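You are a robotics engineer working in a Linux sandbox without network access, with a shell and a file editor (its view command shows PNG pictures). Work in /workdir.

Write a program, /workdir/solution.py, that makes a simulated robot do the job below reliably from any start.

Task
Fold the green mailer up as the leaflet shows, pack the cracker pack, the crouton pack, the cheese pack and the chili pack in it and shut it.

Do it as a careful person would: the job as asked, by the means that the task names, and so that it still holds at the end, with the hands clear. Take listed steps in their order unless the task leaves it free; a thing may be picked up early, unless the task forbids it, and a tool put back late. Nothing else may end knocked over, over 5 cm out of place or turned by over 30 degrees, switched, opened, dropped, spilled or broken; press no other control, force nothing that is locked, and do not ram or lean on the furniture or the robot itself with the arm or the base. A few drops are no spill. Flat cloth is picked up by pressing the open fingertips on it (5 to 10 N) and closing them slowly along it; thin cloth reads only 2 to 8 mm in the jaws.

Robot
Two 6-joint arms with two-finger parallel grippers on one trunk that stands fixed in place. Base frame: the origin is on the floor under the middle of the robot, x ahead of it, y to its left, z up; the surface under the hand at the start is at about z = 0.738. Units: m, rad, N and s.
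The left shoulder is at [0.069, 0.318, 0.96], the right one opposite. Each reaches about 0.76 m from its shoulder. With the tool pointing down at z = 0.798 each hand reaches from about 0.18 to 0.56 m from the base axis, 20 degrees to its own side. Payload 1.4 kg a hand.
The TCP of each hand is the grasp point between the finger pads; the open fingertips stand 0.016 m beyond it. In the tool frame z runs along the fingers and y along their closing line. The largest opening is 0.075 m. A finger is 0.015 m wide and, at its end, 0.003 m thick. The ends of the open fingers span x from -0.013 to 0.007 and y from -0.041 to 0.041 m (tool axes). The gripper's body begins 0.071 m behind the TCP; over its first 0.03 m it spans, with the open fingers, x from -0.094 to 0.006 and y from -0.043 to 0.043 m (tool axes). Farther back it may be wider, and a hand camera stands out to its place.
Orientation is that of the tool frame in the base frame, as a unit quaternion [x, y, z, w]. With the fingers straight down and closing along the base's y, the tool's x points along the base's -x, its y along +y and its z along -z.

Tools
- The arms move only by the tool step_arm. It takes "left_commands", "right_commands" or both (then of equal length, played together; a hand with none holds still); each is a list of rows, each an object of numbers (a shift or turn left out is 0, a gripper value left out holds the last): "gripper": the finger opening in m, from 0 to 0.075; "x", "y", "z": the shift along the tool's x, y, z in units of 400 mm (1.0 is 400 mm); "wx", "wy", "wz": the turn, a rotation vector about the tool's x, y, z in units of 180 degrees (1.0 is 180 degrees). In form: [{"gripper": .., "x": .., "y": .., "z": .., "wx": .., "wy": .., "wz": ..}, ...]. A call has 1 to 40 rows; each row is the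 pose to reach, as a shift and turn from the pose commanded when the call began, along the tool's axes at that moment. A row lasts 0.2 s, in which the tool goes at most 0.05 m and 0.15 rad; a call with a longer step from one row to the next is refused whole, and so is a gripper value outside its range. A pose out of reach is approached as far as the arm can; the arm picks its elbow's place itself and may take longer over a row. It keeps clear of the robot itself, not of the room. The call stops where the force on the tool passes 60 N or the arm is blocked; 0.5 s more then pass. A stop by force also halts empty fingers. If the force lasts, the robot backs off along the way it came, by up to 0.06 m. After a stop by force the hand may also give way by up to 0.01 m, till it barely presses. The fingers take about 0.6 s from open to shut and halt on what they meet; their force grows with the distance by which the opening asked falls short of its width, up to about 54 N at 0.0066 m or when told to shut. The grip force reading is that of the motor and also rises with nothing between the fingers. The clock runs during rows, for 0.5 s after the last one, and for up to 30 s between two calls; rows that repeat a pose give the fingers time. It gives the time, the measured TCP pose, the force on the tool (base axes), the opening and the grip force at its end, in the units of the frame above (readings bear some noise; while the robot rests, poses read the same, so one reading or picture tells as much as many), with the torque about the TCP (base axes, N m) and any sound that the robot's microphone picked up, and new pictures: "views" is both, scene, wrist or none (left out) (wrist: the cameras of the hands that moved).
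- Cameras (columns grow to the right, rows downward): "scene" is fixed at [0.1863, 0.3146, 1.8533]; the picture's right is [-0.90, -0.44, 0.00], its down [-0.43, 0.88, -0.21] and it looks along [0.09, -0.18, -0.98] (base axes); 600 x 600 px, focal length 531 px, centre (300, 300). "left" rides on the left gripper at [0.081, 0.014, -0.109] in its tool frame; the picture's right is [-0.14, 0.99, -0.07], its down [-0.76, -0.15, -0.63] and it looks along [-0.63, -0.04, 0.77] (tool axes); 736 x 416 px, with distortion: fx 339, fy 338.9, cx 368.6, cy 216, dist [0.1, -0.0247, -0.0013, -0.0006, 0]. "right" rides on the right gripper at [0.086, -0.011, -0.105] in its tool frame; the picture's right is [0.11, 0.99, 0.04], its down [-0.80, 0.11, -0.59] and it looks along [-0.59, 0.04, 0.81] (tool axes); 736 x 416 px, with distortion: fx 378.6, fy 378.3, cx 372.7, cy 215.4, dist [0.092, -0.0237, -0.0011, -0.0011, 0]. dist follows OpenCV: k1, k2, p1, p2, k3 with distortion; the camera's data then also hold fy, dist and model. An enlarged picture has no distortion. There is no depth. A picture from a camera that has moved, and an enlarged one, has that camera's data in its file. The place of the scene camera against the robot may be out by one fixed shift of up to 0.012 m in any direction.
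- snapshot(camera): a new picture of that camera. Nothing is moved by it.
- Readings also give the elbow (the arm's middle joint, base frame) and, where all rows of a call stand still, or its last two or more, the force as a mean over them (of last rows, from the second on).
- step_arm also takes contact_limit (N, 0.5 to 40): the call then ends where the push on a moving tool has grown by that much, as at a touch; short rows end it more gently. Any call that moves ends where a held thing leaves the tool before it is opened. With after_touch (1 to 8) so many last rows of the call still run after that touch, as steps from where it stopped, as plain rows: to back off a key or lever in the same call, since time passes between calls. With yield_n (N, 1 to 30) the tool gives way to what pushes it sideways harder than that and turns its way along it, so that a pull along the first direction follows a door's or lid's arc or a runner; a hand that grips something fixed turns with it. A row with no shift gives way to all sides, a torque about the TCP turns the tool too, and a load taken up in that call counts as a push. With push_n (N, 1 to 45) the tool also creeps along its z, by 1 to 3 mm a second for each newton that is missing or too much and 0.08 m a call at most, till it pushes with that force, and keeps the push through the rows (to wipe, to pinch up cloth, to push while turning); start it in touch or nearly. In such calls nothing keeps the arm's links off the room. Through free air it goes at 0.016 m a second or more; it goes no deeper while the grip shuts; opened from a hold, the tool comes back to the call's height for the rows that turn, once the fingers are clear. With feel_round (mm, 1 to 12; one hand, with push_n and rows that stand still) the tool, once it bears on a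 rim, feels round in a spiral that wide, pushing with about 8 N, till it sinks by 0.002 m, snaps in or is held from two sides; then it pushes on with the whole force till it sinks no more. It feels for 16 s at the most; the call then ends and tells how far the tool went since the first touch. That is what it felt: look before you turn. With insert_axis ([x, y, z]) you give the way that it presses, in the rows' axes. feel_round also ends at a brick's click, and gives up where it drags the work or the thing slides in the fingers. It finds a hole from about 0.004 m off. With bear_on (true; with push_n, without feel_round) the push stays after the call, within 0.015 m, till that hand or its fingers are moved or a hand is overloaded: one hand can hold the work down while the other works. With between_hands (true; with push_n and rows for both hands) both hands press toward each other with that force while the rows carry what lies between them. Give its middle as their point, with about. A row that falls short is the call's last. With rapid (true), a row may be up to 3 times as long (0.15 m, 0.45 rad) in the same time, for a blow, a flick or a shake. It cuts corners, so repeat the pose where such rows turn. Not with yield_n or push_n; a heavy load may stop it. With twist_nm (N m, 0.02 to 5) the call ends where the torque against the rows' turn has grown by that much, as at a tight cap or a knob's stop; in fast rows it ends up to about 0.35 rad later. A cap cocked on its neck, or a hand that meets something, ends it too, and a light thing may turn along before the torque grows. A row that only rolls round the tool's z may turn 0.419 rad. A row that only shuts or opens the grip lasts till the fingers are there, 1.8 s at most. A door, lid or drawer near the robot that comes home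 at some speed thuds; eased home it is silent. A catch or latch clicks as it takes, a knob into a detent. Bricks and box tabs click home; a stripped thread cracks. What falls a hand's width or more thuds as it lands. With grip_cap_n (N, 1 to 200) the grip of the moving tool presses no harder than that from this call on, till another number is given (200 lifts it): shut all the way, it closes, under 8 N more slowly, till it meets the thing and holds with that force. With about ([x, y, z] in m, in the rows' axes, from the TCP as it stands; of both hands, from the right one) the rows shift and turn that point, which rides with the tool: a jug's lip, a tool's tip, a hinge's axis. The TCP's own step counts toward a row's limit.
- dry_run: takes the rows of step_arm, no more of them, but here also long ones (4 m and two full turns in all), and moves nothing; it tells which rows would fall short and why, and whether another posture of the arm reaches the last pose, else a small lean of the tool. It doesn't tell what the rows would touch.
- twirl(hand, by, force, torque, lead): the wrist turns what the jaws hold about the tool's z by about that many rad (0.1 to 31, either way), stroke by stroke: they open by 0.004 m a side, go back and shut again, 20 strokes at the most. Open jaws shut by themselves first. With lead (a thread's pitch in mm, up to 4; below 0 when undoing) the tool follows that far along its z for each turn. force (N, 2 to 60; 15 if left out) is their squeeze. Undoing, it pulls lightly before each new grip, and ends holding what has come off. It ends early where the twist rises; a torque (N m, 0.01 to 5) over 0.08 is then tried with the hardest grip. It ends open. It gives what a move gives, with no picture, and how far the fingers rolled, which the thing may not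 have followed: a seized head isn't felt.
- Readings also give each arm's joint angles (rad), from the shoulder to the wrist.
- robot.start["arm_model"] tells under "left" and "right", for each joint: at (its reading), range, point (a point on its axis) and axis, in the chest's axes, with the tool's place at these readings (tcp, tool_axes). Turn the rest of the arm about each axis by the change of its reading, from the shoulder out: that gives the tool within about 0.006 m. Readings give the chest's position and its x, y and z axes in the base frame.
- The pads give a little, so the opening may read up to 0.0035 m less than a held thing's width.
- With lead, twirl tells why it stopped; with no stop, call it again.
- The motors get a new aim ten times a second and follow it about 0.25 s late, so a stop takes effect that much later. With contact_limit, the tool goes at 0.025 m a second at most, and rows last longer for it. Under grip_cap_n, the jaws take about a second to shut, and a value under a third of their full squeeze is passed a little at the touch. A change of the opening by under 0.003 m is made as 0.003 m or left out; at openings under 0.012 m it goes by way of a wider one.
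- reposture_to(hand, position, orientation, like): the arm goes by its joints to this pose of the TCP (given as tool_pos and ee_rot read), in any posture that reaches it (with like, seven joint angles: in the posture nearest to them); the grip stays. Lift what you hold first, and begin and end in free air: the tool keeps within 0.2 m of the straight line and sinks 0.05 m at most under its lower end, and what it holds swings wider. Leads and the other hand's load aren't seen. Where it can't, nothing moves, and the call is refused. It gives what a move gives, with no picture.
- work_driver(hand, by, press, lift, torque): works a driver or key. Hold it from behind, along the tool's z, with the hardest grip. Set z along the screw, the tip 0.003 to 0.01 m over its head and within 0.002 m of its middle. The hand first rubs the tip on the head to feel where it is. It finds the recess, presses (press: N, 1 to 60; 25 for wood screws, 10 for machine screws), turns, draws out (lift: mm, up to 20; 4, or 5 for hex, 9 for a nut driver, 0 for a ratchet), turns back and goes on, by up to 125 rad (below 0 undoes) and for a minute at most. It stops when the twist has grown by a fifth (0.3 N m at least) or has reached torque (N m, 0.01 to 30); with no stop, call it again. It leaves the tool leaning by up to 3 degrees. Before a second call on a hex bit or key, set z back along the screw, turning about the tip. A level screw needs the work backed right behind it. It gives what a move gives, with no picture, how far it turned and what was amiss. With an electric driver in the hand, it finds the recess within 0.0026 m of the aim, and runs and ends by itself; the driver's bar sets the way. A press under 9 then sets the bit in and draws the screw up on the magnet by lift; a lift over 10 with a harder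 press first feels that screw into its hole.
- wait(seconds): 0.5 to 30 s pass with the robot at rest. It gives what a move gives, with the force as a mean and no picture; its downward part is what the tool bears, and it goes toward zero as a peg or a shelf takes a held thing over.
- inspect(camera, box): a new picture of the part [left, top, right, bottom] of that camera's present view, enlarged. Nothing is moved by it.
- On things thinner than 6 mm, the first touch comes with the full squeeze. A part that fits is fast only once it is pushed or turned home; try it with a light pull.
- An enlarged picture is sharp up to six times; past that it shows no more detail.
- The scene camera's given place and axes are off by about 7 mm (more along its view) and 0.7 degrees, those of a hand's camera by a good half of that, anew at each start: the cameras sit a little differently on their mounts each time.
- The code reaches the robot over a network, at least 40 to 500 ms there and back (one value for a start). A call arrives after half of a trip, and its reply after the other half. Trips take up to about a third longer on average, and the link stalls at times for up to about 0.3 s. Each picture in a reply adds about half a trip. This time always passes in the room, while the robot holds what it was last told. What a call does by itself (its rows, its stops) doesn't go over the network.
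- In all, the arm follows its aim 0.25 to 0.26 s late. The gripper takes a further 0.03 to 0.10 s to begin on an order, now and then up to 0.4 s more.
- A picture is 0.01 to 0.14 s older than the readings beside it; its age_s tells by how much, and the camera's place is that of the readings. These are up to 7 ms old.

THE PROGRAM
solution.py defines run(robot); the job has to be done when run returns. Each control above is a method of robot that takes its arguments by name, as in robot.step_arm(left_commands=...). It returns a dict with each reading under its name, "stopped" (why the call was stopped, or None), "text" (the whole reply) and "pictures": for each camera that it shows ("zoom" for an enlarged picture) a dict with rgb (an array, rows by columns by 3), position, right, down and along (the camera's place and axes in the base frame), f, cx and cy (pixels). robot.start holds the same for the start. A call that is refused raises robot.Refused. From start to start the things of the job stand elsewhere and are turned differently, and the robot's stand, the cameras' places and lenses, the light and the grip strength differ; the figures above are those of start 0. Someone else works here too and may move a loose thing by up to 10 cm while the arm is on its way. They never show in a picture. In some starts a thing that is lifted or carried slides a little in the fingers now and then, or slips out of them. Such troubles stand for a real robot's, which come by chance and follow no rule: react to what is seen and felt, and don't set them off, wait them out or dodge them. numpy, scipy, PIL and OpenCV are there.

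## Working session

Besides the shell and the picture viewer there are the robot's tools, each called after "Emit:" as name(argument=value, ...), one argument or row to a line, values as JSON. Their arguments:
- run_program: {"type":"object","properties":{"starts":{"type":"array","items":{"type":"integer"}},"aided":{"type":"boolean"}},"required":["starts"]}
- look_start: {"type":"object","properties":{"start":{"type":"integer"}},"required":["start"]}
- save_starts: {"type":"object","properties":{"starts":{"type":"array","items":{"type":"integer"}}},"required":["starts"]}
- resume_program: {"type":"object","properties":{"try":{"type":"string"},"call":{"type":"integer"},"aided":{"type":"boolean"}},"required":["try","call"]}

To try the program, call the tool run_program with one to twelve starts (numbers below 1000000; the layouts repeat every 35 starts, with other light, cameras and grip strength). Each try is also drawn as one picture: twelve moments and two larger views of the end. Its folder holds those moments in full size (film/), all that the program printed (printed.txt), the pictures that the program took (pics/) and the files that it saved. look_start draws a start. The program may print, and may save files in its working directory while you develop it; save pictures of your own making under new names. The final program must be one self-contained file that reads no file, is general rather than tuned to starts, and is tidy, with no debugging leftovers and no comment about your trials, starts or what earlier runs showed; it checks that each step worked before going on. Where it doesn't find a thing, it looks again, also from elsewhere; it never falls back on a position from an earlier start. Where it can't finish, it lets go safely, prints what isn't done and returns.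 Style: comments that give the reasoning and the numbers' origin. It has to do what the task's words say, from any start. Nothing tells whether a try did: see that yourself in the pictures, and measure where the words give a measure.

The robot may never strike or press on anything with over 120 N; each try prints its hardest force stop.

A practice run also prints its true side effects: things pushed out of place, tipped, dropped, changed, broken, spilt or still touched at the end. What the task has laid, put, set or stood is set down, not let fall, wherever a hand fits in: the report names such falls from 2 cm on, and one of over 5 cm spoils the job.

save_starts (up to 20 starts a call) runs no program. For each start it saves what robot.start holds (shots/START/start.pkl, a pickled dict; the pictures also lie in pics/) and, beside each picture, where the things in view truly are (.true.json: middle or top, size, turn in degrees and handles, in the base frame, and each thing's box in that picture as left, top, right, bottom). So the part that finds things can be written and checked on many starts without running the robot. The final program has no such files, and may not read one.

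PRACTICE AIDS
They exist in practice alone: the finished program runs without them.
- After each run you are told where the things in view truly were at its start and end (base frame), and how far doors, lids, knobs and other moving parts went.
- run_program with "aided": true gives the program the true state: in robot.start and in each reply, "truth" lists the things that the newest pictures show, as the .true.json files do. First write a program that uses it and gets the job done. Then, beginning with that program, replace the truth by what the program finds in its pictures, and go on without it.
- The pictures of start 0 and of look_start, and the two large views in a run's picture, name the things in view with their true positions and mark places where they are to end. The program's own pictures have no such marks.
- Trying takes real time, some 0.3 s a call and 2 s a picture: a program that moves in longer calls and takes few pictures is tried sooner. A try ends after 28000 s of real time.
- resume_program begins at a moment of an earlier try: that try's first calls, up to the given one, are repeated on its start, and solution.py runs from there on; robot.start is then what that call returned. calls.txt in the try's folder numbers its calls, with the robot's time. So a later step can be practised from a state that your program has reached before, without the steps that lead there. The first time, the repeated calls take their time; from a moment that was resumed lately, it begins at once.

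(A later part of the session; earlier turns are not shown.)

```bash
cd /workdir && cat src/b_vision.py src/c_setup.py
```

```text
# ---------------------------------------------------------------- seeing the mailer

class View:
    """A picture without distortion, with its camera and its pixels sorted by colour."""

    def __init__(self, picture, arm=None):
        self.lens = np.array([[picture["f"], 0, picture["cx"] - 0.5],
                              [0, picture.get("fy", picture["f"]), picture["cy"] - 0.5],
                              [0, 0, 1]])
        self.rgb = np.ascontiguousarray(picture["rgb"], np.uint8)
        if picture.get("dist") is not None:
            self.rgb = cv2.undistort(self.rgb, self.lens, np.array(picture["dist"], float))
        self.arm = arm
        self.given = (arm and arm.read, 1000 * np.array(picture["position"]),
                      np.array([picture["right"], picture["down"], picture["along"]]).T)
        self.place_camera()
        # Of their summed channels, the board has about 0.12 more green than red, and the table
        # and the board's cut edges at least 0.14 more red than blue. What is neither (the
        # robot, above all) may hide anything and so tells nothing.
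        red, green, blue = cv2.split(cv2.GaussianBlur(self.rgb.astype(np.float32), (0, 0), 0.7))
        total = red + green + blue + 20
        warmth = (red - blue) / total
        greenness = (green - red) / total * ((warmth < 0.17) & (green > blue))
        board = np.median(np.append(greenness[greenness > 0.065], 0.12))
        self.mask = np.float32(np.clip((greenness / board - 0.25) / 0.3, 0, 1))
        known = ((self.mask > 0.5) | (warmth > 0.07)).astype(np.uint8)
        known = cv2.erode(cv2.dilate(known, np.ones((5, 5))), np.ones((7, 7)))
        self.free = np.float32(total > 25)
        for part in hand_shape(arm.width, 4) if arm else ():
            tip, axes = arm.place()
            cv2.fillPoly(self.free, [cv2.convexHull(np.int32(self.pixels(tip + part @ axes.T)))], 0)
        self.known = known * self.free

    def place_camera(self):
        self.position, self.axes = self.arm.camera(*self.given) if self.arm else self.given[1:]

    def pixels(self, points):
        local = (points - self.position) @ self.axes
        depth = np.maximum(local[..., 2:], 10)
        return local[..., :2] / depth * np.diag(self.lens)[:2] + self.lens[:2, 2]

    def spot(self, pixel, height):
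        """The point at this height that a pixel shows."""
        ray = self.axes @ np.linalg.solve(self.lens, (*pixel, 1))
        return self.position + ray * (height - self.position[2]) / min(ray[2], -1e-3)

    def tints(self):
        """Which pixels have the table's colour, and which a pack's.

        In log colour ratios, the wood, grey things and their blends lie within 0.05 of one
        line, and the packs' yellow, orange, red and blue 0.15 to 1 away from it."""
        logs = np.log(cv2.GaussianBlur(self.rgb.astype(np.float32), (0, 0), 1) + 10)
        ratios = logs[..., :2] - logs[..., 1:]
        wood = np.median(np.vstack([ratios[(self.known > 0) & (self.mask < 0.1)], [0.25, 0.25]]), 0)
        share = np.clip(ratios @ wood / (wood @ wood), 0, 1.15)
        vivid = np.linalg.norm(ratios - share[..., None] * wood, axis=-1) > 0.125
        return np.float32(share > 0.6), np.float32(vivid & (self.mask < 0.3)) * self.free

    def sample(self, image, points):
        """The image's values at a grid of points; 0 outside the picture."""
        return cv2.remap(image, self.pixels(points).astype(np.float32), None, cv2.INTER_LINEAR)


def blank_panels():
    """The die-cut as measured in pictures of the flat blank: for each panel its parent, the
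    way it extends from its crease, the crease's distance that way, and its outline. X runs
    along the mailer to its right and Y toward the lid, from the middle of its floor."""
    def both(*half):
        return list(half) + [(-x, y) for x, y in reversed(half)]

    panels = {
        "floor": (None, None, None, both((103.2, -64), (103.2, 64))),
        "front wall": ("floor", (0, -1), 64, both(
            (100, -64), (100, -126.4), (11, -126.4), (9.5, -121), (4, -116))),
        "back wall": ("floor", (0, 1), 64, both((100, 64), (100, 127.1))),
        "lid": ("back wall", (0, 1), 127.1, both((92.2, 127.1), (92.2, 251.7))),
        "tuck flap": ("lid", (0, 1), 251.7, both(
            (87.7, 251.7), (87.7, 290), (82, 302.5), (69, 309.6))),
    }
    ear = [(100, 66.3), (155, 66.3), (159.5, 71.7), (159.5, 109), (134, 123), (100, 125.3)]
    for side, word in SIDE_NAME.items():
        for name, parent, crease, outline in (
                ("front ear", "front wall", 100, [(x, -y) for x, y in ear]),
                ("back ear", "back wall", 100, ear),
                ("outer wall", "floor", 103.2,
                 [(103.2, -65.3), (166.3, -65.3), (166.3, 65.3), (103.2, 65.3)]),
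                ("wall top", word + " outer wall", 166.3,
                 [(166.3, -63), (173.1, -61), (173.1, 61), (166.3, 63)]),
                ("inner wall", word + " wall top", 173.1,
                 [(173.1, -61), (233.8, -58), (233.8, 58), (173.1, 61)]),
                ("lid wing", "lid", 92.2,
                 [(92.2, 130), (102, 131.8), (109.3, 135.5), (120, 144), (130, 156), (146, 182),
                  (146, 226.5), (92.2, 246)])):
            panels[word + " " + name] = (parent, (side, 0), crease,
                                         [(side * x, y) for x, y in outline])
    return panels


BOARD = 3.0
PANELS = blank_panels()
OUTLINES = [np.array([(x, y, 0) for x, y in panel[3]], float) for panel in PANELS.values()]
CORNERS = np.concatenate(OUTLINES)
PANEL_MAP = np.full((701, 701), -1, np.int32)    # the panel at each mm of the flat blank
for _index, _outline in enumerate(OUTLINES):
    cv2.fillPoly(PANEL_MAP, [np.int32(16 * (_outline[:, :2] + 350))], _index, shift=4)


def panel_at(points):
    cells = np.clip(points[..., :2] + 350.5, 0, 700).astype(int)
    return PANEL_MAP[cells[..., 1], cells[..., 0]]


def cut_edges():
    """The cut edges in short pieces, and the slots: their panels, corners and outward directions."""
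    names, pieces = list(PANELS), []
    for index, outline in enumerate(OUTLINES):
        sense = np.sign(cv2.contourArea(np.float32(outline[:, :2]), oriented=True))
        for a, b in zip(outline, np.roll(outline, -1, 0)):
            length = np.linalg.norm(b - a)
            out = sense * np.cross(b - a, UP) / length
            marks = np.linspace(a, b, int(length / 10) + 2)
            for c, d in zip(marks, marks[1:]):
                other = panel_at((c + d) / 2 + 2 * out)
                if other < 0 or not (PANELS[names[other]][0] == names[index]
                                     or PANELS[names[index]][0] == names[other]):
                    half = UP * BOARD / 2
                    pieces.append((index, [c - half, d - half, d + half, c + half], out))
    slot = np.array([(94.9, 21, 1.5), (98.5, 21, 1.5), (98.5, 46.3, 1.5), (94.9, 46.3, 1.5)])
    pieces += [(0, slot * (x, y, 1), UP) for x in (-1, 1) for y in (-1, 1)]
    return [np.array(column) for column in zip(*pieces)]


EDGE_PANEL, EDGE_CORNERS, EDGE_OUT = cut_edges()
STANCE = ("x", "y", "yaw")
POSE = ("x", "y", "z", "roll", "pitch", "yaw")


class Thing(dict):
    """The values that describe a thing (z is the table's height), found by drawing it as a
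    view would show it and comparing that with the view's mask."""

    def __missing__(self, name):
        return 0.0

    def but(self, changes):
        return type(self)({**self, **changes})

    @property
    def axes(self):
        return rx(self["roll"]) @ ry(self["pitch"]) @ rz(self["yaw"])

    def at(self, *point):
        """A point of the thing's frame (Z from the table) in the base frame."""
        return np.array([self["x"], self["y"], self["z"]]) + self.axes @ point

    def local(self, point):
        return (point - self.at(0, 0, 0)) @ self.axes

    def aim(self, point, axes, force=(0, 0, 0), **more):
        """An aim given in the thing's frame."""
        return Aim(self.at(*point), self.axes @ axes, self.axes @ force, **more)

    def misfit(self, views, blur):
        """The difference between drawing and pictures, smoothed over blur pixels."""
        parts = []
        for view in views:
            gap = (self.draw(view) - view.mask) * view.known
            gap = cv2.resize(gap, None, fx=1 / blur, fy=1 / blur, interpolation=cv2.INTER_AREA)
            parts.append(blur * cv2.GaussianBlur(gap, (0, 0), 1).ravel())
        return np.concatenate(parts)

    def mismatch(self, views, blur=2):
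        """About the number of pixels that the drawing gets wrong."""
        return float(np.sum(self.misfit(views, blur) ** 2))

    def scanned(self, views, choices, blur=3):
        """This thing with that one of the choices of changes that the views bear out best."""
        return min(map(self.but, choices), key=lambda thing: thing.mismatch(views, blur))

    def fitted(self, views, names, blurs=(8, 4, 2)):
        """This thing with the named values fitted to the views, from coarse to fine."""
        # Each unit moves the outline by about a millimetre.
        units = np.array([0.3 if name in POSE[3:] else 1.0 for name in names])
        best = self

        def moved(by):
            return best.but({name: best[name] + d for name, d in zip(names, by * units)})

        for blur in blurs:
            gap = best.misfit(views, blur)
            for _ in range(8):
                slopes = np.array([moved(d).misfit(views, blur) - moved(-d).misfit(views, blur)
                                   for d in np.eye(len(names)) * blur / 4]) / (blur / 2)
                # The damping leaves alone what the views don't show.
                step = -np.linalg.solve(slopes @ slopes.T + np.eye(len(names)) / blur, slopes @ gap)
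                trials = [(thing.misfit(views, blur), thing)
                          for thing in (moved(step * gain) for gain in (0.5, 1, 2))]
                trial_gap, trial = min(trials, key=lambda pair: pair[0] @ pair[0])
                if trial_gap @ trial_gap >= gap @ gap:
                    break
                gap, best = trial_gap, trial
                if np.abs(step).max() < blur / 10:
                    break
        return best


class Mailer(Thing):
    """The mailer's pose and, under each panel's name, how far its crease is folded."""

    def frames(self):
        """For each panel, the turn and shift that take the flat blank's points to it."""
        frames = {"floor": (self.axes, self.at(0, 0, BOARD / 2))}
        for name, (parent, way, crease, _) in list(PANELS.items())[1:]:
            axes, shift = frames[parent]
            pivot = crease * np.array([*way, 0])
            folded = axes @ turn(np.radians(self[name]) * np.array([way[1], -way[0], 0]))
            frames[name] = (folded, shift + (axes - folded) @ pivot)
        return frames

    def draw(self, view):
        """1 where the view would show the green faces, else 0."""
        axes, shifts = map(np.array, zip(*self.frames().values()))
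        eyes = np.einsum("pi,pij->pj", view.position - shifts, axes)
        image = np.zeros(view.mask.shape, np.uint8)
        for outline, frame, shift, eye in zip(OUTLINES, axes, shifts, eyes):
            for face in (-BOARD / 2, BOARD / 2):
                corners = view.pixels((outline + face * UP) @ frame.T + shift)
                cv2.fillPoly(image, [np.int32(16 * corners)], 1, shift=4)
        # Cut edges are tan. One shows if it faces the camera and no panel lies between.
        quads = EDGE_CORNERS @ axes[EDGE_PANEL].transpose(0, 2, 1) + shifts[EDGE_PANEL, None]
        facing = np.sum((eyes[EDGE_PANEL] - EDGE_CORNERS.mean(1)) * EDGE_OUT, 1) > 0
        quads = quads[facing]
        middles = (quads.mean(1) - shifts[:, None]) @ axes
        rays = eyes[:, None] - middles
        share = -middles[..., 2] / (rays[..., 2] + 1e-9)
        panels = np.arange(len(axes))[:, None]
        covered = panel_at(middles + share[..., None] * rays) == panels
        hidden = (covered & (share > 0) & (share < 1) & (EDGE_PANEL[facing] != panels)).any(0)
        if not hidden.all():
            cv2.fillPoly(image, np.int32(16 * view.pixels(quads[~hidden])), 0, shift=4)
        return image


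CELL = 5.0                             # of the maps of the table seen from above


def table_grid(height):
    x, y = np.meshgrid(np.arange(-150, 1100, CELL), np.arange(-750, 950, CELL))
    return np.dstack([x, y, np.full_like(x, height)])


def find_blank(view, height):
    """Searches the whole table for the flat blank; None if the view shows too little of it."""
    grid = table_grid(height)
    votes = view.sample((2 * view.mask - 1) * view.known, grid)
    reach = int(350 / CELL)
    x, y = np.meshgrid(*[CELL * np.arange(-reach, reach + 1)] * 2)
    found = []
    for yaw in range(-270, 90, 4):
        shape = np.float32(panel_at(np.dstack([x, y, 0 * x]) @ rz(yaw)) >= 0)
        pattern = 2 * shape - cv2.dilate(shape, np.ones((7, 7)))
        _, score, _, (column, row) = cv2.minMaxLoc(cv2.matchTemplate(votes, pattern, cv2.TM_CCORR))
        found.append((score / np.abs(pattern).sum(), yaw, *grid[row + reach, column + reach]))
    score, yaw, x, y, z = max(found)
    return Mailer(x=x, y=y, z=z, yaw=yaw) if score > 0.35 else None


def sight_blank(view, guess):
    """The flat blank's place and axes in the camera's frame; None if it doesn't fit well."""
    for start in (guess, None):
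        start = start or find_blank(view, guess["z"])
        if start:
            seen = start.fitted([view], STANCE, (16,)).fitted([view], POSE)
            area = np.sum(seen.draw(view) * view.known)
            if area > 15000 and np.sum(seen.draw(view) * view.known * (1 - view.mask)) < 0.04 * area:
                return (seen.at(0, 0, 0) - view.position) @ view.axes, view.axes.T @ seen.axes
    return None


def calibrate(arms, batches):
    """Sets the arms' errors so that all sightings of a batch agree on one blank, lying level.

    A batch is a list of (view, place, axes) as sight_blank gives them. Returns the last blank."""
    def seen(view, place, axes):
        view.place_camera()
        return view.position + view.axes @ place, view.axes @ axes

    def gaps(values):
        for arm, error in zip(arms, np.split(values[:count], 2)):
            arm.error = error * ERROR_SIZE
        rows = [values[:count]]
        for batch, (x, y, yaw) in zip(batches, values[count + 1:].reshape(-1, 3)):
            for place, axes in (seen(*sighting) for sighting in batch):
                # One sighting is good to about 1 mm and 0.2 degrees; wild ones count less.
                gap = np.r_[place - (x, y, values[count]), turn_of(axes @ rz(-yaw)) / 0.0035]
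                rows.append(gap / (1 + gap @ gap / 25) ** 0.25)
        return np.concatenate(rows)

    count = 2 * len(ERROR_SIZE)
    firsts = [seen(*batch[0]) for batch in batches]
    start = np.concatenate([arm.error / ERROR_SIZE for arm in arms] + [firsts[0][0][2:]]
                           + [(*place[:2], heading(axes[:, 0])) for place, axes in firsts])
< truncated lines 303-501 >
...ever camera shows it."""
        for side, bearing in ((0, 0), (LEFT, -35), (RIGHT, -35), (LEFT, 15), (RIGHT, 15)):
            if side:
                self.rig.move({side: [self.lookout(side, bearing)], -side: [self.lookout(-side, 15)]})
            view = self.rig.view(side) if side else self.rig.overview()
            blank = find_blank(view, self.mailer["z"])
            if blank:
                self.mailer = blank.fitted([view], STANCE)
                return
        raise Trouble("the flat mailer is nowhere to be seen")

    def sighting_places(self, side, count):
        """Places from which the hand's camera sees the blank, in postures far apart."""
        arm, dice, aims = self.arms[side], np.random.default_rng(len(self.batches)), []
        bearing = heading(self.mailer.at(0, 0, 0) - arm.shoulder)
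        for lean, tilt, roll, x, y, reach in dice.uniform((-10, -45, -95, -50, 0, 250),
                                                          (40, 45, 95, 50, 90, 420), (600, 6)):
            axes = rz(bearing) @ ry(-lean) @ rx(tilt) @ downward(180 + roll)
            ray = axes @ (-sin(SIGHT), 0, cos(SIGHT))
            camera = self.mailer.at(x, y, 0) - reach * ray
            aim = Aim(camera - axes @ CAMERA, axes, grip=75, swing=True, pace=40)
            wrist = aim.tip - axes @ WRIST_TO_TIP
            # Well over the table, and clear of the leaflet, the robot's chest and the other arm.
            if (ray[2] < -0.62 and aim.tip[2] > self.mailer["z"] + 90 and arm.margin(aim) > 0.1
                    and all(200 < p[0] < 580 and side * p[1] < 190 for p in (aim.tip, camera, wrist))):
                aims.append(aim)
        postures = np.array([arm.command(aim) for aim in aims]) * (2, 2, 1.5, 1.5, 1.5, 0.7)
        chosen = [0]
        while len(chosen) < count:
            chosen.append(np.linalg.norm(postures[:, None] - postures[chosen], axis=-1).min(1).argmax())
        return [aims[i] for i in sorted(chosen, key=lambda i: postures[i, 5])]

    def calibrate(self, count):
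        """Learns both arms' errors from pictures of the flat blank, which it also locates."""
        for _ in range(3):
            views = []
            for side in (LEFT, RIGHT):
                self.rig.go(-side, self.lookout(-side, 45))
                for aim in self.sighting_places(side, count):
                    self.rig.go(side, aim, aim)
                    views.append(self.rig.view(side))
            self.rig.go(RIGHT, self.lookout(RIGHT, 15))
            # The fits are made twice: the second starts so near that it can't go astray.
            for _ in range(2):
                sightings = [(view, sight_blank(view, self.mailer)) for view in views]
                batch = [(view, *seen) for view, seen in sightings if seen]
                if batch:
                    self.mailer = calibrate(list(self.arms.values()), self.batches + [batch])
            batch = [(view, place, axes) for view, place, axes in batch
                     if np.linalg.norm(self.mailer.local(view.position + view.axes @ place)) < 4]
            # They disagree if someone has moved the blank meanwhile.
            if len(batch) >= 0.8 * len(views):
                self.batches.append(batch)
                return views
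            self.locate_blank()
        raise Trouble("the hands' cameras don't agree on where the mailer lies")

    def survey(self):
        """Calibrates the arms and maps the table."""
        self.rig.move({side: [self.lookout(side, 15)] for side in self.arms})
        for side in self.arms:
            self.rig.anchor(side)
        self.locate_blank()
        self.table = Table(self.calibrate(8) + self.sweep(), self.mailer)
        self.packs = self.table.packs

    def sweep(self):
        """Views of the whole table."""
        views = []
        for bearings in ((55, -45), (15, -10), (-25, 25)):
            self.rig.move({side: [self.lookout(side, bearing)] * 2
                           for side, bearing in zip((LEFT, RIGHT), bearings)})
            views += [self.rig.view(side) for side in self.arms]
        return views + [self.rig.overview()]

    def views(self, target=None, span=330):
        """Takes the hands out of the way; from there, their cameras' views of the target."""
        self.withdraw(target)
        return [self.rig.view(side) for side in self.arms]

    # ------------------------------------------------------------ laying the blank out

    def workplace(self):
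        """Where the blank is best folded: between the arms, its lid away from them."""
        table, options = self.table, []
        for x in range(300, 500, 5):
            for y in range(-60, 61, 10):
                for yaw in range(-125, -54, 5):
                    blank = self.mailer.but(dict(x=x, y=y, yaw=yaw))
                    ahead = blank.at(0, 0, 0) @ table.ahead + CORNERS @ (table.ahead @ blank.axes)
                    # The floor lies on the table, and so does the fingertip before each edge
                    # that it lifts. The front edge may instead stand clear out over the table's.
                    lacks = [12 - (table.leaflet - ahead.max()), (225 - blank.at(0, -126, 0)[0]) / 2]
                    lacks += [15 - (blank.at(side * a, b, 0) @ table.ahead - table.edge)
                              for side in (LEFT, RIGHT) for a, b in ((100, -64), (255, -10))]
                    front = blank.at(0, -126, 0) @ table.ahead - table.edge
                    lacks.append(min(30 - front, front + 20))
                    options.append((20 * np.maximum(lacks, 0).sum() + abs(x - 380) + 1.5 * abs(y)
                                    + 4 * abs(yaw + 90), len(options), blank))
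        return min(options)[2]

    def nudge_blank(self, point, way, poses):
        """Pushes the blank's edge at this point with a fingertip, so that it takes the poses."""
        def path(side, bearing, lean):
            aims = []
            for pose, back in [(poses[0], 16)] + [(pose, 3) for pose in poses]:
                tip = pose.at(*(point - back * way))
                tip -= 12 * UP * (tip @ self.table.ahead < self.table.edge - 15)   # an overhang droops
                out = heading(tip - self.arms[side].shoulder)
                axes = rz(out) @ ry(-lean) @ rz(-out) @ pose.axes @ downward(heading(way) + bearing)
                aims.append(Aim(tip, axes, pose.axes @ way * 1.2 * bool(aims) - 2 * UP, pace=9))
            return min(self.arms[side].margin(*aims), 0.2) - lean / 300, side, aims

        # Any side of the fingers may lead but their sloping one, which would ride up.
        _, side, aims = max((path(side, bearing, lean) for side in self.arms for lean in (0, 10, 20)
                             for bearing in (90, -90, 45, -45, 0)), key=lambda option: option[0])
        self.rig.go(-side, self.lookout(-side, 15))
        self.come_down(side, aims[0], *aims)
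        self.lift_off(side, 70 * UP)

    def come_down(self, side, *aims, height=90):
        """Brings the hand over the first aim, where the fingers take their opening, and on."""
        self.rig.go(side, aims[0].shifted(height * UP, force=0 * UP, swing=True, pace=40))
        self.rig.go(side, *[aims[0].shifted(10 * UP, force=0 * UP, pace=25)] * 2)
        self.rig.settle(side)
        return self.rig.go(side, *aims)

    def lift_off(self, side, by):
        """Takes the force off where the hand stands, so that it flicks nothing, and leaves."""
        arm = self.arms[side]
        eased = Aim(*arm.place(), grip=arm.aim.grip, pace=10)
        self.rig.go(side, eased, eased.shifted(by * 0.2), eased.shifted(by, pace=30))

    def find_again(self):
        """Updates the flat blank's pose."""
        views = self.views(self.mailer.at(0, 40, 0))
        guesses = [self.mailer] + [find_blank(view, self.mailer["z"]) for view in views]
        self.mailer = min((guess.fitted(views, STANCE) for guess in guesses if guess),
                          key=lambda blank: blank.mismatch(views))

    def lay_out(self):
        """Clears the workplace of packs and slides the blank there."""
        goal = self.workplace()
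        for _ in range(25):
            pushes = plan_pushes(self.mailer, goal, self.table)
            if self.clear_way([pose for push in pushes for pose in push[2]] + [goal],
                              pushes[0][2] if pushes else [self.mailer]):
                self.find_again()
            elif pushes:
                self.nudge_blank(*pushes[0])
                self.find_again()
            else:
                break
        self.calibrate(6)

    # ------------------------------------------------------------ handling the packs

    def grasps(self, pack, side, leans=(20, 10, 30)):
        """The aims that take the pack across its width, with the fingertips 5 mm off the table."""
        aims = [pack.aim((0, 0, 5), rz(end) @ ry(lean) @ downward(0), grip=75)
                for lean in leans for end in (0, 180)]
        return [aim for aim in aims if self.arms[side].margin(aim, aim.shifted(90 * UP)) > 0.1
                and (aim.tip + aim.axes @ CAMERA)[0] > 190]     # the chest reaches to x = 160

    def nearer_arm(self, pack):
        return LEFT if pack["y"] > 0 else RIGHT

    def reach_for(self, side, tip, **more):
        """An aim at this point with the fingers as steep as the arm's reach lets them be."""
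        arm = self.arms[side]
        for lean in range(10, 66, 5):
            aim = Aim(tip, rz(heading(tip - arm.shoulder)) @ ry(-lean) @ downward(180 + side * 80), **more)
            if arm.margin(aim) > 0.05:
                break
        return aim

    def sight_pack(self, pack, side):
        """Updates the pack from the hand's present view; False if that doesn't show it."""
        others = [other for other in self.packs if other is not pack]
        found = [seen for seen in packs_in(self.rig.view(side), pack["z"]) if distance(seen, pack) < 160
                 and all(distance(seen, other) > 35 for other in others)]
        if found:
            pack.update(min(found, key=lambda seen: distance(seen, pack)))
        return bool(found)

    def draw_near(self, pack, side):
        """Slides a pack that can't be gripped where it lies toward the middle of the arm's reach."""
        way = (self.arms[side].shoulder + (380, 0, 0) - pack.at(0, 0, 0)) * (1, 1, 0)
        way /= np.linalg.norm(way)
        # The leaning fingers are laid over its far edge, which they hook.
        rim = min(np.array([pack["length"], pack["width"]]) / 2 / np.abs(way @ pack.axes + 1e-6)[:2])
        hook = pack.at(0, 0, PACK_HEIGHT - 5) - (rim + 14) * way
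        self.rig.go(side, self.reach_for(side, hook + 25 * UP, pace=20),
                    self.reach_for(side, hook, force=-1.5 * UP, pace=6),
                    self.reach_for(side, hook + 90 * way, force=way - 1.5 * UP, pace=8))
        self.lift_off(side, 70 * UP)

    def holds(self, pack, side):
        """Pads and carton give, so the jaws read up to 7 mm less than the pack's width."""
        return -12 < self.arms[side].width - pack["width"] < 5

    def pick(self, pack, side, suits=lambda aim: True):
        """Takes the pack up; returns the hand's aim in the pack's own frame."""
        arm = self.arms[side]
        for _ in range(10):
            grasps = [aim for aim in self.grasps(pack, side) if suits(aim)]
            over = grasps[0] if grasps else self.reach_for(side, pack.at(0, 0, PACK_HEIGHT), grip=75)
            over = over.shifted(over.axes @ (22, 0, -85))
            self.rig.go(side, replace(over, swing=True), over)
            before = copy(pack)
            if not self.sight_pack(pack, side):
                self.withdraw(pack.at(0, 0, 0), [side])
                if not self.sight_pack(pack, side):
                    raise Trouble("a pack is no longer to be seen")
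            if distance(pack, before) > 15 or abs(wrap(pack["yaw"] - before["yaw"], 180)) > 15:
                continue
            grasps = [aim for aim in self.grasps(pack, side) if suits(aim)]
            if not grasps:
                self.draw_near(pack, side)
                continue
            grasp = max(grasps, key=lambda aim: np.trace(aim.axes.T @ over.axes))
            self.rig.go(side, grasp.shifted(30 * UP, swing=True), replace(grasp, pace=10), grasp)
            shut = replace(grasp, grip=0, pace=15)
            self.rig.go(side, shut, grip_cap_n=PACK_GRIP)
            if self.holds(pack, side):
                self.rig.go(side, shut.shifted(30 * UP))
                if self.holds(pack, side):
                    return Aim(pack.local(grasp.tip), pack.axes.T @ grasp.axes)
            self.set_down(side, shut, 75)
        raise Trouble("a pack won't be picked up")

    def set_down(self, side, aim, opening):
        """Lowers the held pack to this aim till it bears lightly, and lets go."""
        arm = self.arms[side]
        self.rig.go(side, aim.shifted(12 * UP, pace=20), replace(aim, force=-2 * UP, pace=5))
        self.rig.go(side, replace(arm.aim, grip=opening))
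        self.rig.go(side, aim.shifted(25 * UP, grip=opening, pace=10))

    def clear_way(self, route, next_poses):
        """Sets the packs that lie near the blank's next poses aside, off all its route.

        Tells whether there were any."""
        def clearance(poses):
            swept = np.any([panel_at(pose.local(grid)) >= 0 for pose in poses], 0)
            return CELL * cv2.distanceTransform(np.uint8(~swept), cv2.DIST_L2, 5)

        grid = self.table.grid
        clear, soon, room = clearance(route), clearance(next_poses), self.table.room(grid)
        near = [pack for pack in self.packs if pack["moves"] < 3
                and soon.flat[np.linalg.norm(grid - pack.at(0, 0, 0), axis=-1).argmin()] < 75]
        for pack in sorted(near, key=lambda pack: pack["x"]):
            side = self.nearer_arm(pack)
            arm = self.arms[side]
            self.rig.go(-side, self.lookout(-side, 15))
            hold = self.pick(pack, side)
            reach = np.linalg.norm((grid - arm.shoulder)[..., :2], axis=-1)
            lacks = [110 - clear, 2 * (60 - room), 2 * (reach - 520), 2 * (290 - reach), 2 * (280 - grid[..., 0])]
            lacks += [2 * (105 - np.linalg.norm(grid - other.at(0, 0, 0), axis=-1))
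                      for other in self.packs if other is not pack]
            cost = 20 * np.maximum(lacks, 0).sum(0) + np.linalg.norm(
                grid[..., :2] - (420, -330 * side), axis=-1)
            spot = grid.reshape(-1, 3)[cost.argmin()]
            yaw = heading(arm.shoulder - spot) - heading(hold.axes[:, 0])
            pack.update(x=spot[0], y=spot[1], yaw=yaw, moves=pack["moves"] + 1)
            aim = pack.aim(hold.tip, hold.axes)
            self.rig.go(side, aim.shifted(40 * UP, swing=True, pace=25))
            self.set_down(side, aim, 75)
            self.rig.go(side, aim.shifted(90 * UP, grip=75))
        return bool(near)
```

```bash
cd /workdir && sed -n 300,420p src/b_vision.py; sed -n 1,100p src/c_setup.py; cat dev/mont.py; python3 dev/mont.py 031 'ov_*' 3 520 4:10
```

```text
    firsts = [seen(*batch[0]) for batch in batches]
    start = np.concatenate([arm.error / ERROR_SIZE for arm in arms] + [firsts[0][0][2:]]
                           + [(*place[:2], heading(axes[:, 0])) for place, axes in firsts])
    values = start + least_squares(lambda d: gaps(start + d), 0 * start, method="lm",
                                   ftol=1e-3).x
    gaps(values)
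    return Mailer(x=values[-3], y=values[-2], z=values[count], yaw=wrap(values[-1] + 90) - 90)


# ---------------------------------------------------------------- seeing the table and the packs

PACK_HEIGHT = 17.0                     # all four, within 2 mm


class Pack(Thing):
    """A pack lying flat, its length along its X."""

    def draw(self, view):
        corners = np.array([self.at(x * self["length"], y * self["width"], z) for x in (-0.5, 0.5)
                            for y in (-0.5, 0.5) for z in (0, PACK_HEIGHT)])
        hull = cv2.convexHull(np.int32(16 * view.pixels(corners)))
        return cv2.fillPoly(np.zeros(view.mask.shape, np.uint8), [hull], 1, shift=4)


def outlines_of(mask):
    return cv2.findContours(np.uint8(mask), cv2.RETR_EXTERNAL, cv2.CHAIN_APPROX_NONE)[0]


def pack_around(points, height):
    """The smallest pack that covers these points of the table."""
    (x, y), (a, b), yaw = cv2.minAreaRect(np.float32(points)[:, :2].copy())
    return Pack(x=x, y=y, z=height, yaw=yaw + 90 * (b > a), length=max(a, b), width=min(a, b))


def packs_in(view, height):
    """The packs that a near view shows whole."""
    vivid = cv2.morphologyEx(view.tints()[1], cv2.MORPH_OPEN, np.ones((3, 3)))
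    packs = []
    for outline in outlines_of(cv2.morphologyEx(vivid, cv2.MORPH_CLOSE, np.ones((5, 5)))):
        hull = cv2.convexHull(outline)
        pack = pack_around([view.spot(pixel, height + PACK_HEIGHT) for pixel in hull[:, 0]], height)
        if 25 < pack["width"] and pack["length"] < 130:
            blob = copy(view)
            blob.mask, blob.known = cv2.fillPoly(0 * vivid, [hull], 1), view.free
            pack = pack.fitted([blob], STANCE + ("length", "width"), (4, 2))
            if pack["width"] > pack["length"]:
                pack.update(length=pack["width"], width=pack["length"], yaw=pack["yaw"] + 90)
            if (45 < pack["length"] < 90 and 30 < pack["width"] < 58
                    and pack.mismatch([blob]) < 0.06 * blob.mask.sum()):
                packs.append(pack)
    return packs


class Table:
    """A map of the table: where it is bare, and where things of a pack's colour and size lie."""

    def __init__(self, views, blank):
        self.grid = table_grid(blank["z"])
        total, top, vivid = np.zeros((3, *self.grid.shape[:2]))
        for view in views:
            # Steep, near views count most; the scene camera, which is uncalibrated, least.
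            away = view.position - self.grid
            weight = (away[..., 2] / np.sum(away ** 2, -1) * 400) ** 2 * (1 if view.arm else 0.01)
            wood, bright = view.tints()
            total += weight * view.sample(view.free, self.grid)
            top += weight * view.sample(np.maximum(wood, bright) * view.free, self.grid)
            vivid += weight * view.sample(bright, self.grid + UP * PACK_HEIGHT / 2)
        covered = np.uint8(panel_at(blank.local(self.grid)) >= 0) | (vivid > 0.4 * total)
        self.top = cv2.morphologyEx(np.uint8(top > 0.6 * total) | covered, cv2.MORPH_CLOSE,
                                    np.ones((5, 5)))
        self.packs = []
        for outline in outlines_of(cv2.morphologyEx(np.uint8(vivid > 0.4 * total), cv2.MORPH_CLOSE,
                                                    np.ones((3, 3)))):
            pack = pack_around(self.grid[outline[:, 0, 1], outline[:, 0, 0]], blank["z"])
            near = np.linalg.norm(self.grid - pack.at(0, 0, 0), axis=-1)
            if (20 < pack["width"] and 35 < pack["length"] < 125 and self.top[near < 70].mean() > 0.6
                    and np.linalg.norm(blank.local(pack.at(0, 0, 0))) < 620):
                self.packs.append(pack)
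                self.top[near < pack["width"] / 2] = 1
        self.find_strip(total > 0, blank)

    def find_strip(self, seen, blank):
        """The widest free strip before the robot: from the table's edge to the leaflet."""
        middle = blank.at(0, 60, 0)
        others = self.grid[seen & (cv2.morphologyEx(1 - self.top, cv2.MORPH_OPEN,
                                                    np.ones((7, 7))) > 0)]
        strips = []
        for yaw in range(-45, 46):
            ahead, aside = ((others - middle) @ rz(yaw)).T[:2]
            ahead = np.append(ahead[np.abs(aside) < 280], (-400, 500))
            near, far = ahead[ahead < 0].max(), ahead[ahead > 0].min()
            strips.append((far - near, yaw, near, far))
        _, self.yaw, near, far = max(strips)
        self.ahead = rz(self.yaw)[:, 0]
        self.edge, self.leaflet = middle @ self.ahead + (near, far)

    def room(self, points):
        """How far points lie within the table's top."""
        depth = CELL * cv2.distanceTransform(self.top, cv2.DIST_L2, 5)
        cells = np.int32((np.array(points) - self.grid[0, 0]) / CELL + 0.5)
        return depth[cells[..., 1], cells[..., 0]]


# ---------------------------------------------------------------- getting ready

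CAMERA = np.array([83.0, 0.0, -123.0])           # of a hand: tool axes, from the tip
SIGHT = 30.0       # the angle from the fingers' line at which it sees best between them
NOMINAL_TABLE = 738.0
PACK_GRIP = 4.0    # thin cartons of a few grams: ample to hold them, too little to crush them


def distance(one, other):
    return np.hypot(one["x"] - other["x"], one["y"] - other["y"])


def plan_pushes(blank, goal, table):
    """A few pushes on its edges that bring the flat blank to the goal: (point, way, poses).

    A fingertip slides on the board as easily as the board on the table, so it can't be dragged.
    Pushed slowly, its middle (60 mm toward the lid) goes along the force, and it turns by the
    force's lever over the square of its radius of gyration (150 mm). Places are complex here."""
    def pose_of(thing):
        return complex(*thing.at(0, 60, 0)[:2]), np.exp(1j * np.radians(thing["yaw"]))

    def miss(place, spin):
        return np.hypot(abs(place - end), 170 * np.angle(spin / end_spin))

    edges = [(233.8, 180), (233.8 + 50j, 180), (205 + 59.5j, -90), (205 - 59.5j, 90),
             (159.5 + 95j, 180), (159.5 - 95j, 180), (30 - 126.4j, 90), (85 - 126.4j, 90),
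             (146 + 205j, 180), (87.7 + 278j, 180), (45 + 309.6j, -90)]
    edges += [(-np.conj(point), 180 - normal) for point, normal in edges]
    points, ways = np.array([(point - 60j, np.exp(1j * np.radians(normal + slant)))
                             for point, normal in edges for slant in (-14, 0, 14)]).T[..., None]
    curl = (np.conj(points) * ways).imag / 150 ** 2 + 1e-9
    spins = np.exp(1j * curl * np.r_[0:40:8, 40:161:15] / abs(ways + 1j * curl * points))
    shifts = ways * (spins - 1) / (1j * curl)
    hull = cv2.convexHull(np.float32(CORNERS[:, :2]))[:, 0] @ (1, 1j) - 60j
    ahead = np.exp(-1j * np.radians(table.yaw))
    (end, end_spin), start = pose_of(goal), pose_of(blank)
    # It may come within 5 mm of the leaflet, or stay as near as it is.
    limit = max(table.leaflet - 5, ((start[0] + start[1] * hull) * ahead).real.max() + 1)
    beam, best = [(*start, [])], (miss(*start), [])
    for depth in range(1, 7):
        place, spin = np.array([state[:2] for state in beam]).T[..., None, None]
        place, spin = place + spin * shifts, spin * spins
        finger = place + spin * (points - 12 * ways)
        depth_of = (finger * ahead).real
        allowed = ((finger.real > 205) & (depth_of < table.leaflet - 60)
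                   & ((place * ahead).real > table.edge + 70)
                   & (((place[..., None] + spin[..., None] * hull) * ahead).real.max(-1) < limit))
        # All through a push, one arm reaches the finger's place, either on the table or off it.
        allowed = np.any([np.logical_and.accumulate(
            allowed & ground & (abs(abs(finger - shoulder) - 392) < 182), -1)
            for shoulder in (60 + 300j, 60 - 300j)
            for ground in (depth_of > table.edge + 15, depth_of < table.edge - 35)], 0)
        misses = np.where(allowed, miss(place, spin), np.inf)
        misses[..., 0] = np.inf
        order = np.argsort(misses, None)[:np.isfinite(misses).sum()]
        if not len(order):
            break
        kinds = (np.round(place / 20) + 1000 * np.round(np.angle(spin) / 0.1)).flat[order]
        kept = order[np.sort(np.unique(kinds, return_index=True)[1])[:150]]
        beam = [(place[b, k, n], spin[b, k, n], beam[b][2] + [(k, place[b, k, :n + 1], spin[b, k, :n + 1])])
                for b, k, n in zip(*np.unravel_index(kept, misses.shape))]
        # One more push has to gain 7 mm, and a miss of 8 mm is as good as none.
        best = min(best, (max(miss(*beam[0][:2]), 8) + 7 * depth, beam[0][2]), key=lambda plan: plan[0])
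    return [(np.array([points[k, 0].real, points[k, 0].imag + 60, 0]),
             np.array([ways[k, 0].real, ways[k, 0].imag, 0]),
             [blank.but(dict(x=p.real, y=p.imag, yaw=np.angle(s, deg=True)))
              for p, s in zip(places - 60j * turns, turns)]) for k, places, turns in best[1]]


class Bench:
    """The robot at its table: looking, calibrating, and moving the blank and the packs about."""

    def __init__(self, robot):
        self.rig = Rig(robot)
        self.arms = self.rig.arms
        self.mailer = Mailer(x=400, z=NOMINAL_TABLE, yaw=-90)    # only where to look at first
        self.table, self.batches, self.packs = None, [], []

    def outlook(self, side, target=None):
        """The hand's place out of the way, from which its camera looks at the target."""
        target = self.mailer.at(0, 0, 30) if target is None else target
        camera = np.array([190.0, -265.0 * side, self.mailer["z"] + 310])
        ray = target - camera
        lean = np.clip(np.degrees(np.arctan2(np.hypot(*ray[:2]), -ray[2])) - SIGHT, 8, 60)
        axes = rz(np.clip(heading(ray), -80, 80)) @ ry(-lean) @ downward(180)
        return Aim(camera - axes @ CAMERA, axes, grip=75, swing=True, pace=40)

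    def withdraw(self, target=None, sides=(LEFT, RIGHT)):
        self.rig.move({side: [self.outlook(side, target)] * 2 for side in sides})
        for side in sides:
            self.rig.anchor(side)

    def lookout(self, side, bearing):
        """A high place from which the hand's camera sweeps the table at a bearing outward."""
        axes = rz(-side * bearing) @ downward(180)
        return Aim(self.arms[side].shoulder - 215 * axes[:, 0] + 20 * UP, axes, grip=75, swing=True, pace=40)

    def locate_blank(self):
        """Finds the flat blank anew, with whichever camera shows it."""
        for side, bearing in ((0, 0), (LEFT, -35), (RIGHT, -35), (LEFT, 15), (RIGHT, 15)):
import sys,glob,cv2,numpy as np
# usage: mont.py run pattern cols size [slice]
run=sorted(glob.glob('runs/*'))[-1] if sys.argv[1]=='-' else glob.glob('runs/'+sys.argv[1]+'*')[0]
f=sorted(glob.glob(run+'/'+sys.argv[2]));cols=int(sys.argv[3]);s=int(sys.argv[4])
if len(sys.argv)>5: f=eval('f['+sys.argv[5]+']') if ':' in sys.argv[5] else [f[int(i)] for i in sys.argv[5].split(',')]
ims=[]
for x in f:
    im=cv2.imread(x);im=cv2.resize(im,(s,int(s*im.shape[0]/im.shape[1])),interpolation=cv2.INTER_AREA)
    cv2.putText(im,x.split('/')[-1][:-4],(3,14),0,.5,(0,0,0),3);cv2.putText(im,x.split('/')[-1][:-4],(3,14),0,.5,(0,255,255),1);ims.append(im)
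H=max(i.shape[0] for i in ims);ims=[np.pad(i,((0,H-i.shape[0]),(0,0),(0,0))) for i in ims]
while len(ims)%cols: ims.append(0*ims[0])
cv2.imwrite('tmp/z.png',np.vstack([np.hstack(ims[i:i+cols]) for i in range(0,len(ims),cols)]));print(run,len(f))
runs/031_start8 6
```

View /workdir/tmp/z.png

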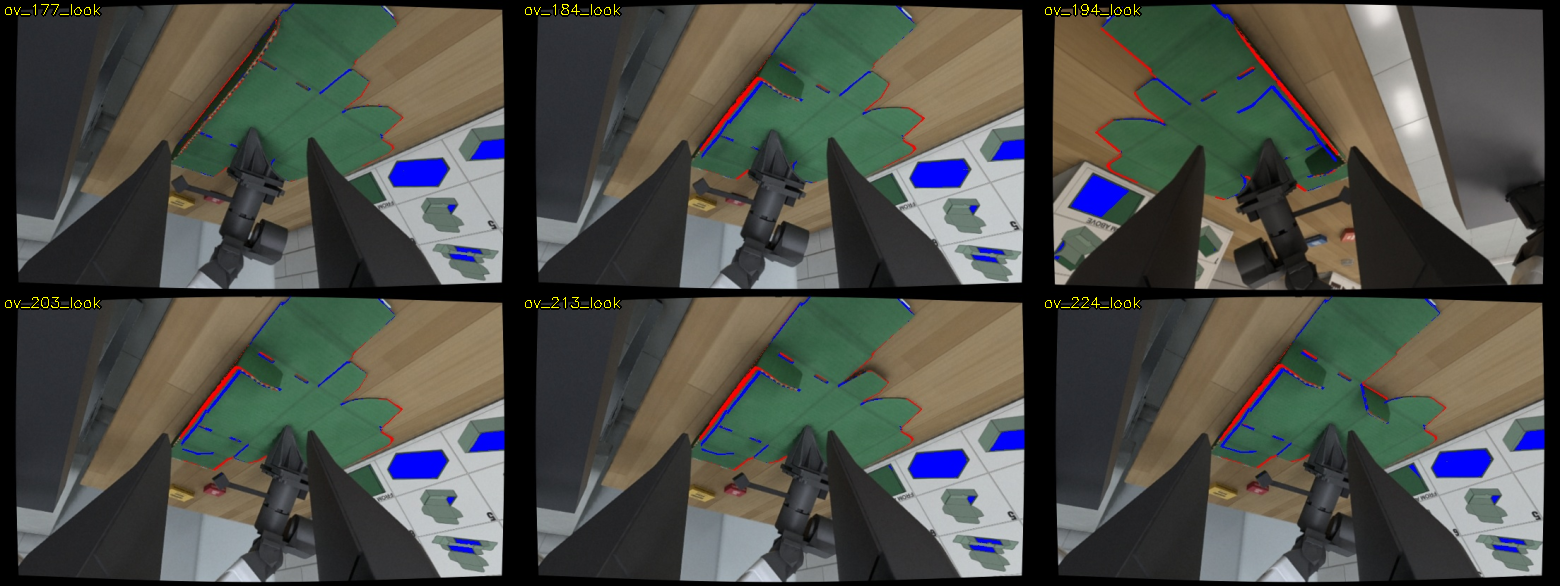

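```bash
cd /workdir && grep -l -E "[lr]wt=|[lr]ow=" runs/*/log.txt; for r in $(grep -l -E "[lr]wt=|[lr]ow=" runs/*/log.txt); do echo $r; grep -E "[lr]wt=|[lr]ow=" $r | cut -c1-150 | head -14; done; cat dev/dry.py; cat dev/dry_steps.py
```

```text
runs/008_start19/log.txt
runs/008_start19/log.txt
 [0.423, 0.088, 0.738] -97.0 0 liw=0.6 low=1.1 lwt=0.7
 [0.423, 0.088, 0.738] -97.0 0 liw=2.2 low=2.5 lwt=2.4
 [0.423, 0.088, 0.738] -97.0 0 liw=4.8 low=3.8 lwt=5.1
 [0.423, 0.088, 0.738] -97.0 0 liw=8.8 low=9.8 lwt=9.5
"""offline: python3 dev/dry.py x y yaw [steps]  -> joint margins and clearances per move"""
import glob,sys
exec(''.join(open(f).read() for f in sorted(glob.glob('src/*.py'))))
from scipy.spatial import cKDTree
np.set_printoptions(precision=0,suppress=True,linewidth=200)
def cyl(a,b,r,n=10):
    d=(b-a)/np.linalg.norm(b-a);u=np.cross(d,[.3,.5,.8]);u/=np.linalg.norm(u);v=np.cross(d,u)
    return np.array([p+r*(u*np.cos(t)+v*np.sin(t)) for p in np.linspace(a,b,int(np.linalg.norm(b-a)/12)+2) for t in np.arange(n)*2*np.pi/n])
def body(arm,q,g):
    tip,R,_=arm.chain(q);P={}
    f=[]
    for z in np.arange(0,88,4.):
        x0=np.interp(z,[0,54,68,88],[-5,-55,-93,-93]);t=np.interp(z,[0,27,70],[2.5,6,23])
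        f+=[(x,s*(g/2+y),-z) for x in np.linspace(x0,6,int((6-x0)/6)+2) for y in(0,t) for s in(-1,1)]
    f=np.array(f);P['tip']=tip+f[f[:,2]>-25]@R.T;P['finger']=tip+f[f[:,2]<=-25]@R.T
    P['rail']=tip+np.array([(x,y,z) for x in np.linspace(-97,6,12) for y in np.linspace(-43,43,10) for z in(-87,-104)])@R.T
    w=tip-R@WRIST_TO_TIP;c=tip+R@CAMERA
    P['cam']=np.r_[cyl(c-R[:,0]*15,c+R[:,0]*15,20),cyl(c-R[:,0]*100,c,6,4)]
    A=turn([0,0,q[0]]);W=A@turn([0,sum(q[1:4]),0]);j=w-W[:,2]*WRIST_LINK;a=q[1]+q[2];e=j-245*(A[:,0]*np.sin(a)+UP*np.cos(a))
    P['wrist']=np.r_[cyl(w+R[:,2]*80,w-R[:,2]*30,29),cyl(w,w-W[:,0]*80,32),cyl(w,j,33),cyl(j-W[:,1]*38,j+W[:,1]*38,32)];P['arm']=cyl(j,e,40)
    return P
def cloud(m):
    G=np.argwhere(PANEL_MAP[::2,::2]>=0)[:,::-1]*2.-350;G=np.c_[G,0*G[:,0]];L=panel_at(G);F=list(m.frames().values())
    return np.array([F[l][0]@p+F[l][1] for p,l in zip(G,L)]),L
def say(*a,last=[0]):
    if a!=last[0]: print(*a)
    last[0]=a
class Fake:
    Refused=KeyError
    start={h+k:v for h,y in(('left',.3),('right',-.3)) for k,v in(('_tool_pos',[.3,y,.96]),('_ee_rot',[0,1,0,0]),('_width',.075))}
class DryRig(Rig):
    quiet=False;worst=9
    def anchor(s,side): pass
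    def wait(s,t): pass
    def move(s,paths,**o):
        C,L=cloud(job.mailer);T=cKDTree(C);near={};mg=9;aa=(999,)
        for i in range(max(map(len,paths.values()))):
            pairs=[(s.arms[k],p[min(i,len(p)-1)]) for k,p in paths.items()];n=min(max(a.rows_to(x) for a,x in pairs),5)
            for a,x in pairs:
                if a.margin(x)<mg: mg=a.margin(x);q=a.command(x);mj=(a.name[0],i,int(np.minimum(q-JOINT_LOW,JOINT_HIGH-q).argmin()))
            for k in range(1,n+1 if not s.quiet else 0):
                for a,x in pairs:
                    p,R=a.between(x,k/n);a.qc=a.solve(p+R@TCP_TO_TIP,R);keep=a.aim
                    a.aim=replace(keep,force=0*UP);p,R=a.between(replace(x,force=0*UP),k/n);a.aim=keep;a.qa=a.solve(p+R@TCP_TO_TIP,R)
                    for part,P in body(a,a.solve(p+R@TCP_TO_TIP,R),x.grip).items():
                        if part=='tip' and not x.swing: continue
                        d,j=T.query(P,distance_upper_bound=15);c=[(d.min(),list(PANELS)[L[j[d.argmin()]]])] if d.min()<15 else []
                        c+=[((P[:,2]-job.mailer['z']).min(),'table'),(np.max([P[:,0]-160,P[:,2]-890,840-P[:,2]],0).min(),'chest')]
                        for dd,w in c:
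                            if dd<12: key=a.name[0]+' '+part+'~'+w;near[key]=min(near.get(key,(99,)),(round(dd),i))
                for w,off in(('qc',15),('qa',0)):
                    B=[np.concatenate([P for n_,P in body(a,getattr(a,w,a.read),a.aim.grip).items() if w=='qa' or n_ in('wrist','arm')]) for a in s.arms.values()]
                    aa=min(aa,(round(min(200,cKDTree(B[0]).query(B[1],distance_upper_bound=70)[0].min()))-off,i,w))
            for a,x in pairs: a.aim=replace(x,swing=False);a.read=a.command(replace(x,force=0*UP));a.width=max(x.grip,job.fakew)
        s.worst=min(s.worst,mg);f=sys._getframe(1);f=f.f_back if f.f_code.co_name=='go' else f
        if mg<.08 or near or aa[0]<30: say('  ',f.f_code.co_name,('MARGIN %.2f %s'%(mg,mj))*int(mg<.08),('ARMS %d@%d %s'%aa)*int(aa[0]<30) if not s.quiet else '','; '.join('%s %d@%d'%(k,*v) for k,v in near.items()))
        return True
exec(open('dev/dry_steps.py').read())
Rig=DryRig;SEQ={}
job=Folder(Fake());job.fakew=0;job.mailer=Mailer(x=float(sys.argv[1]),y=float(sys.argv[2]),z=740,yaw=float(sys.argv[3]));job.rig.quiet='q' in sys.argv[4:]
def look(sides=(LEFT,RIGHT),target=None,also=(),**r):
    for n in r: job.mailer[n]=SEQ.setdefault(n,[0,84] if 'front ear' in n else [0,25,84]).pop(0)
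    job.withdraw(target,sides)
job.look=look;job.withdraw();M=lambda **k:job.mailer.update({n.replace('_',' '):v for n,v in k.items()})
for s in('job.front_wall()','job.front_ear(LEFT)','job.front_ear(RIGHT)','job.back_ear(LEFT)','job.back_ear(RIGHT)'):
    print(s);exec(s)
```

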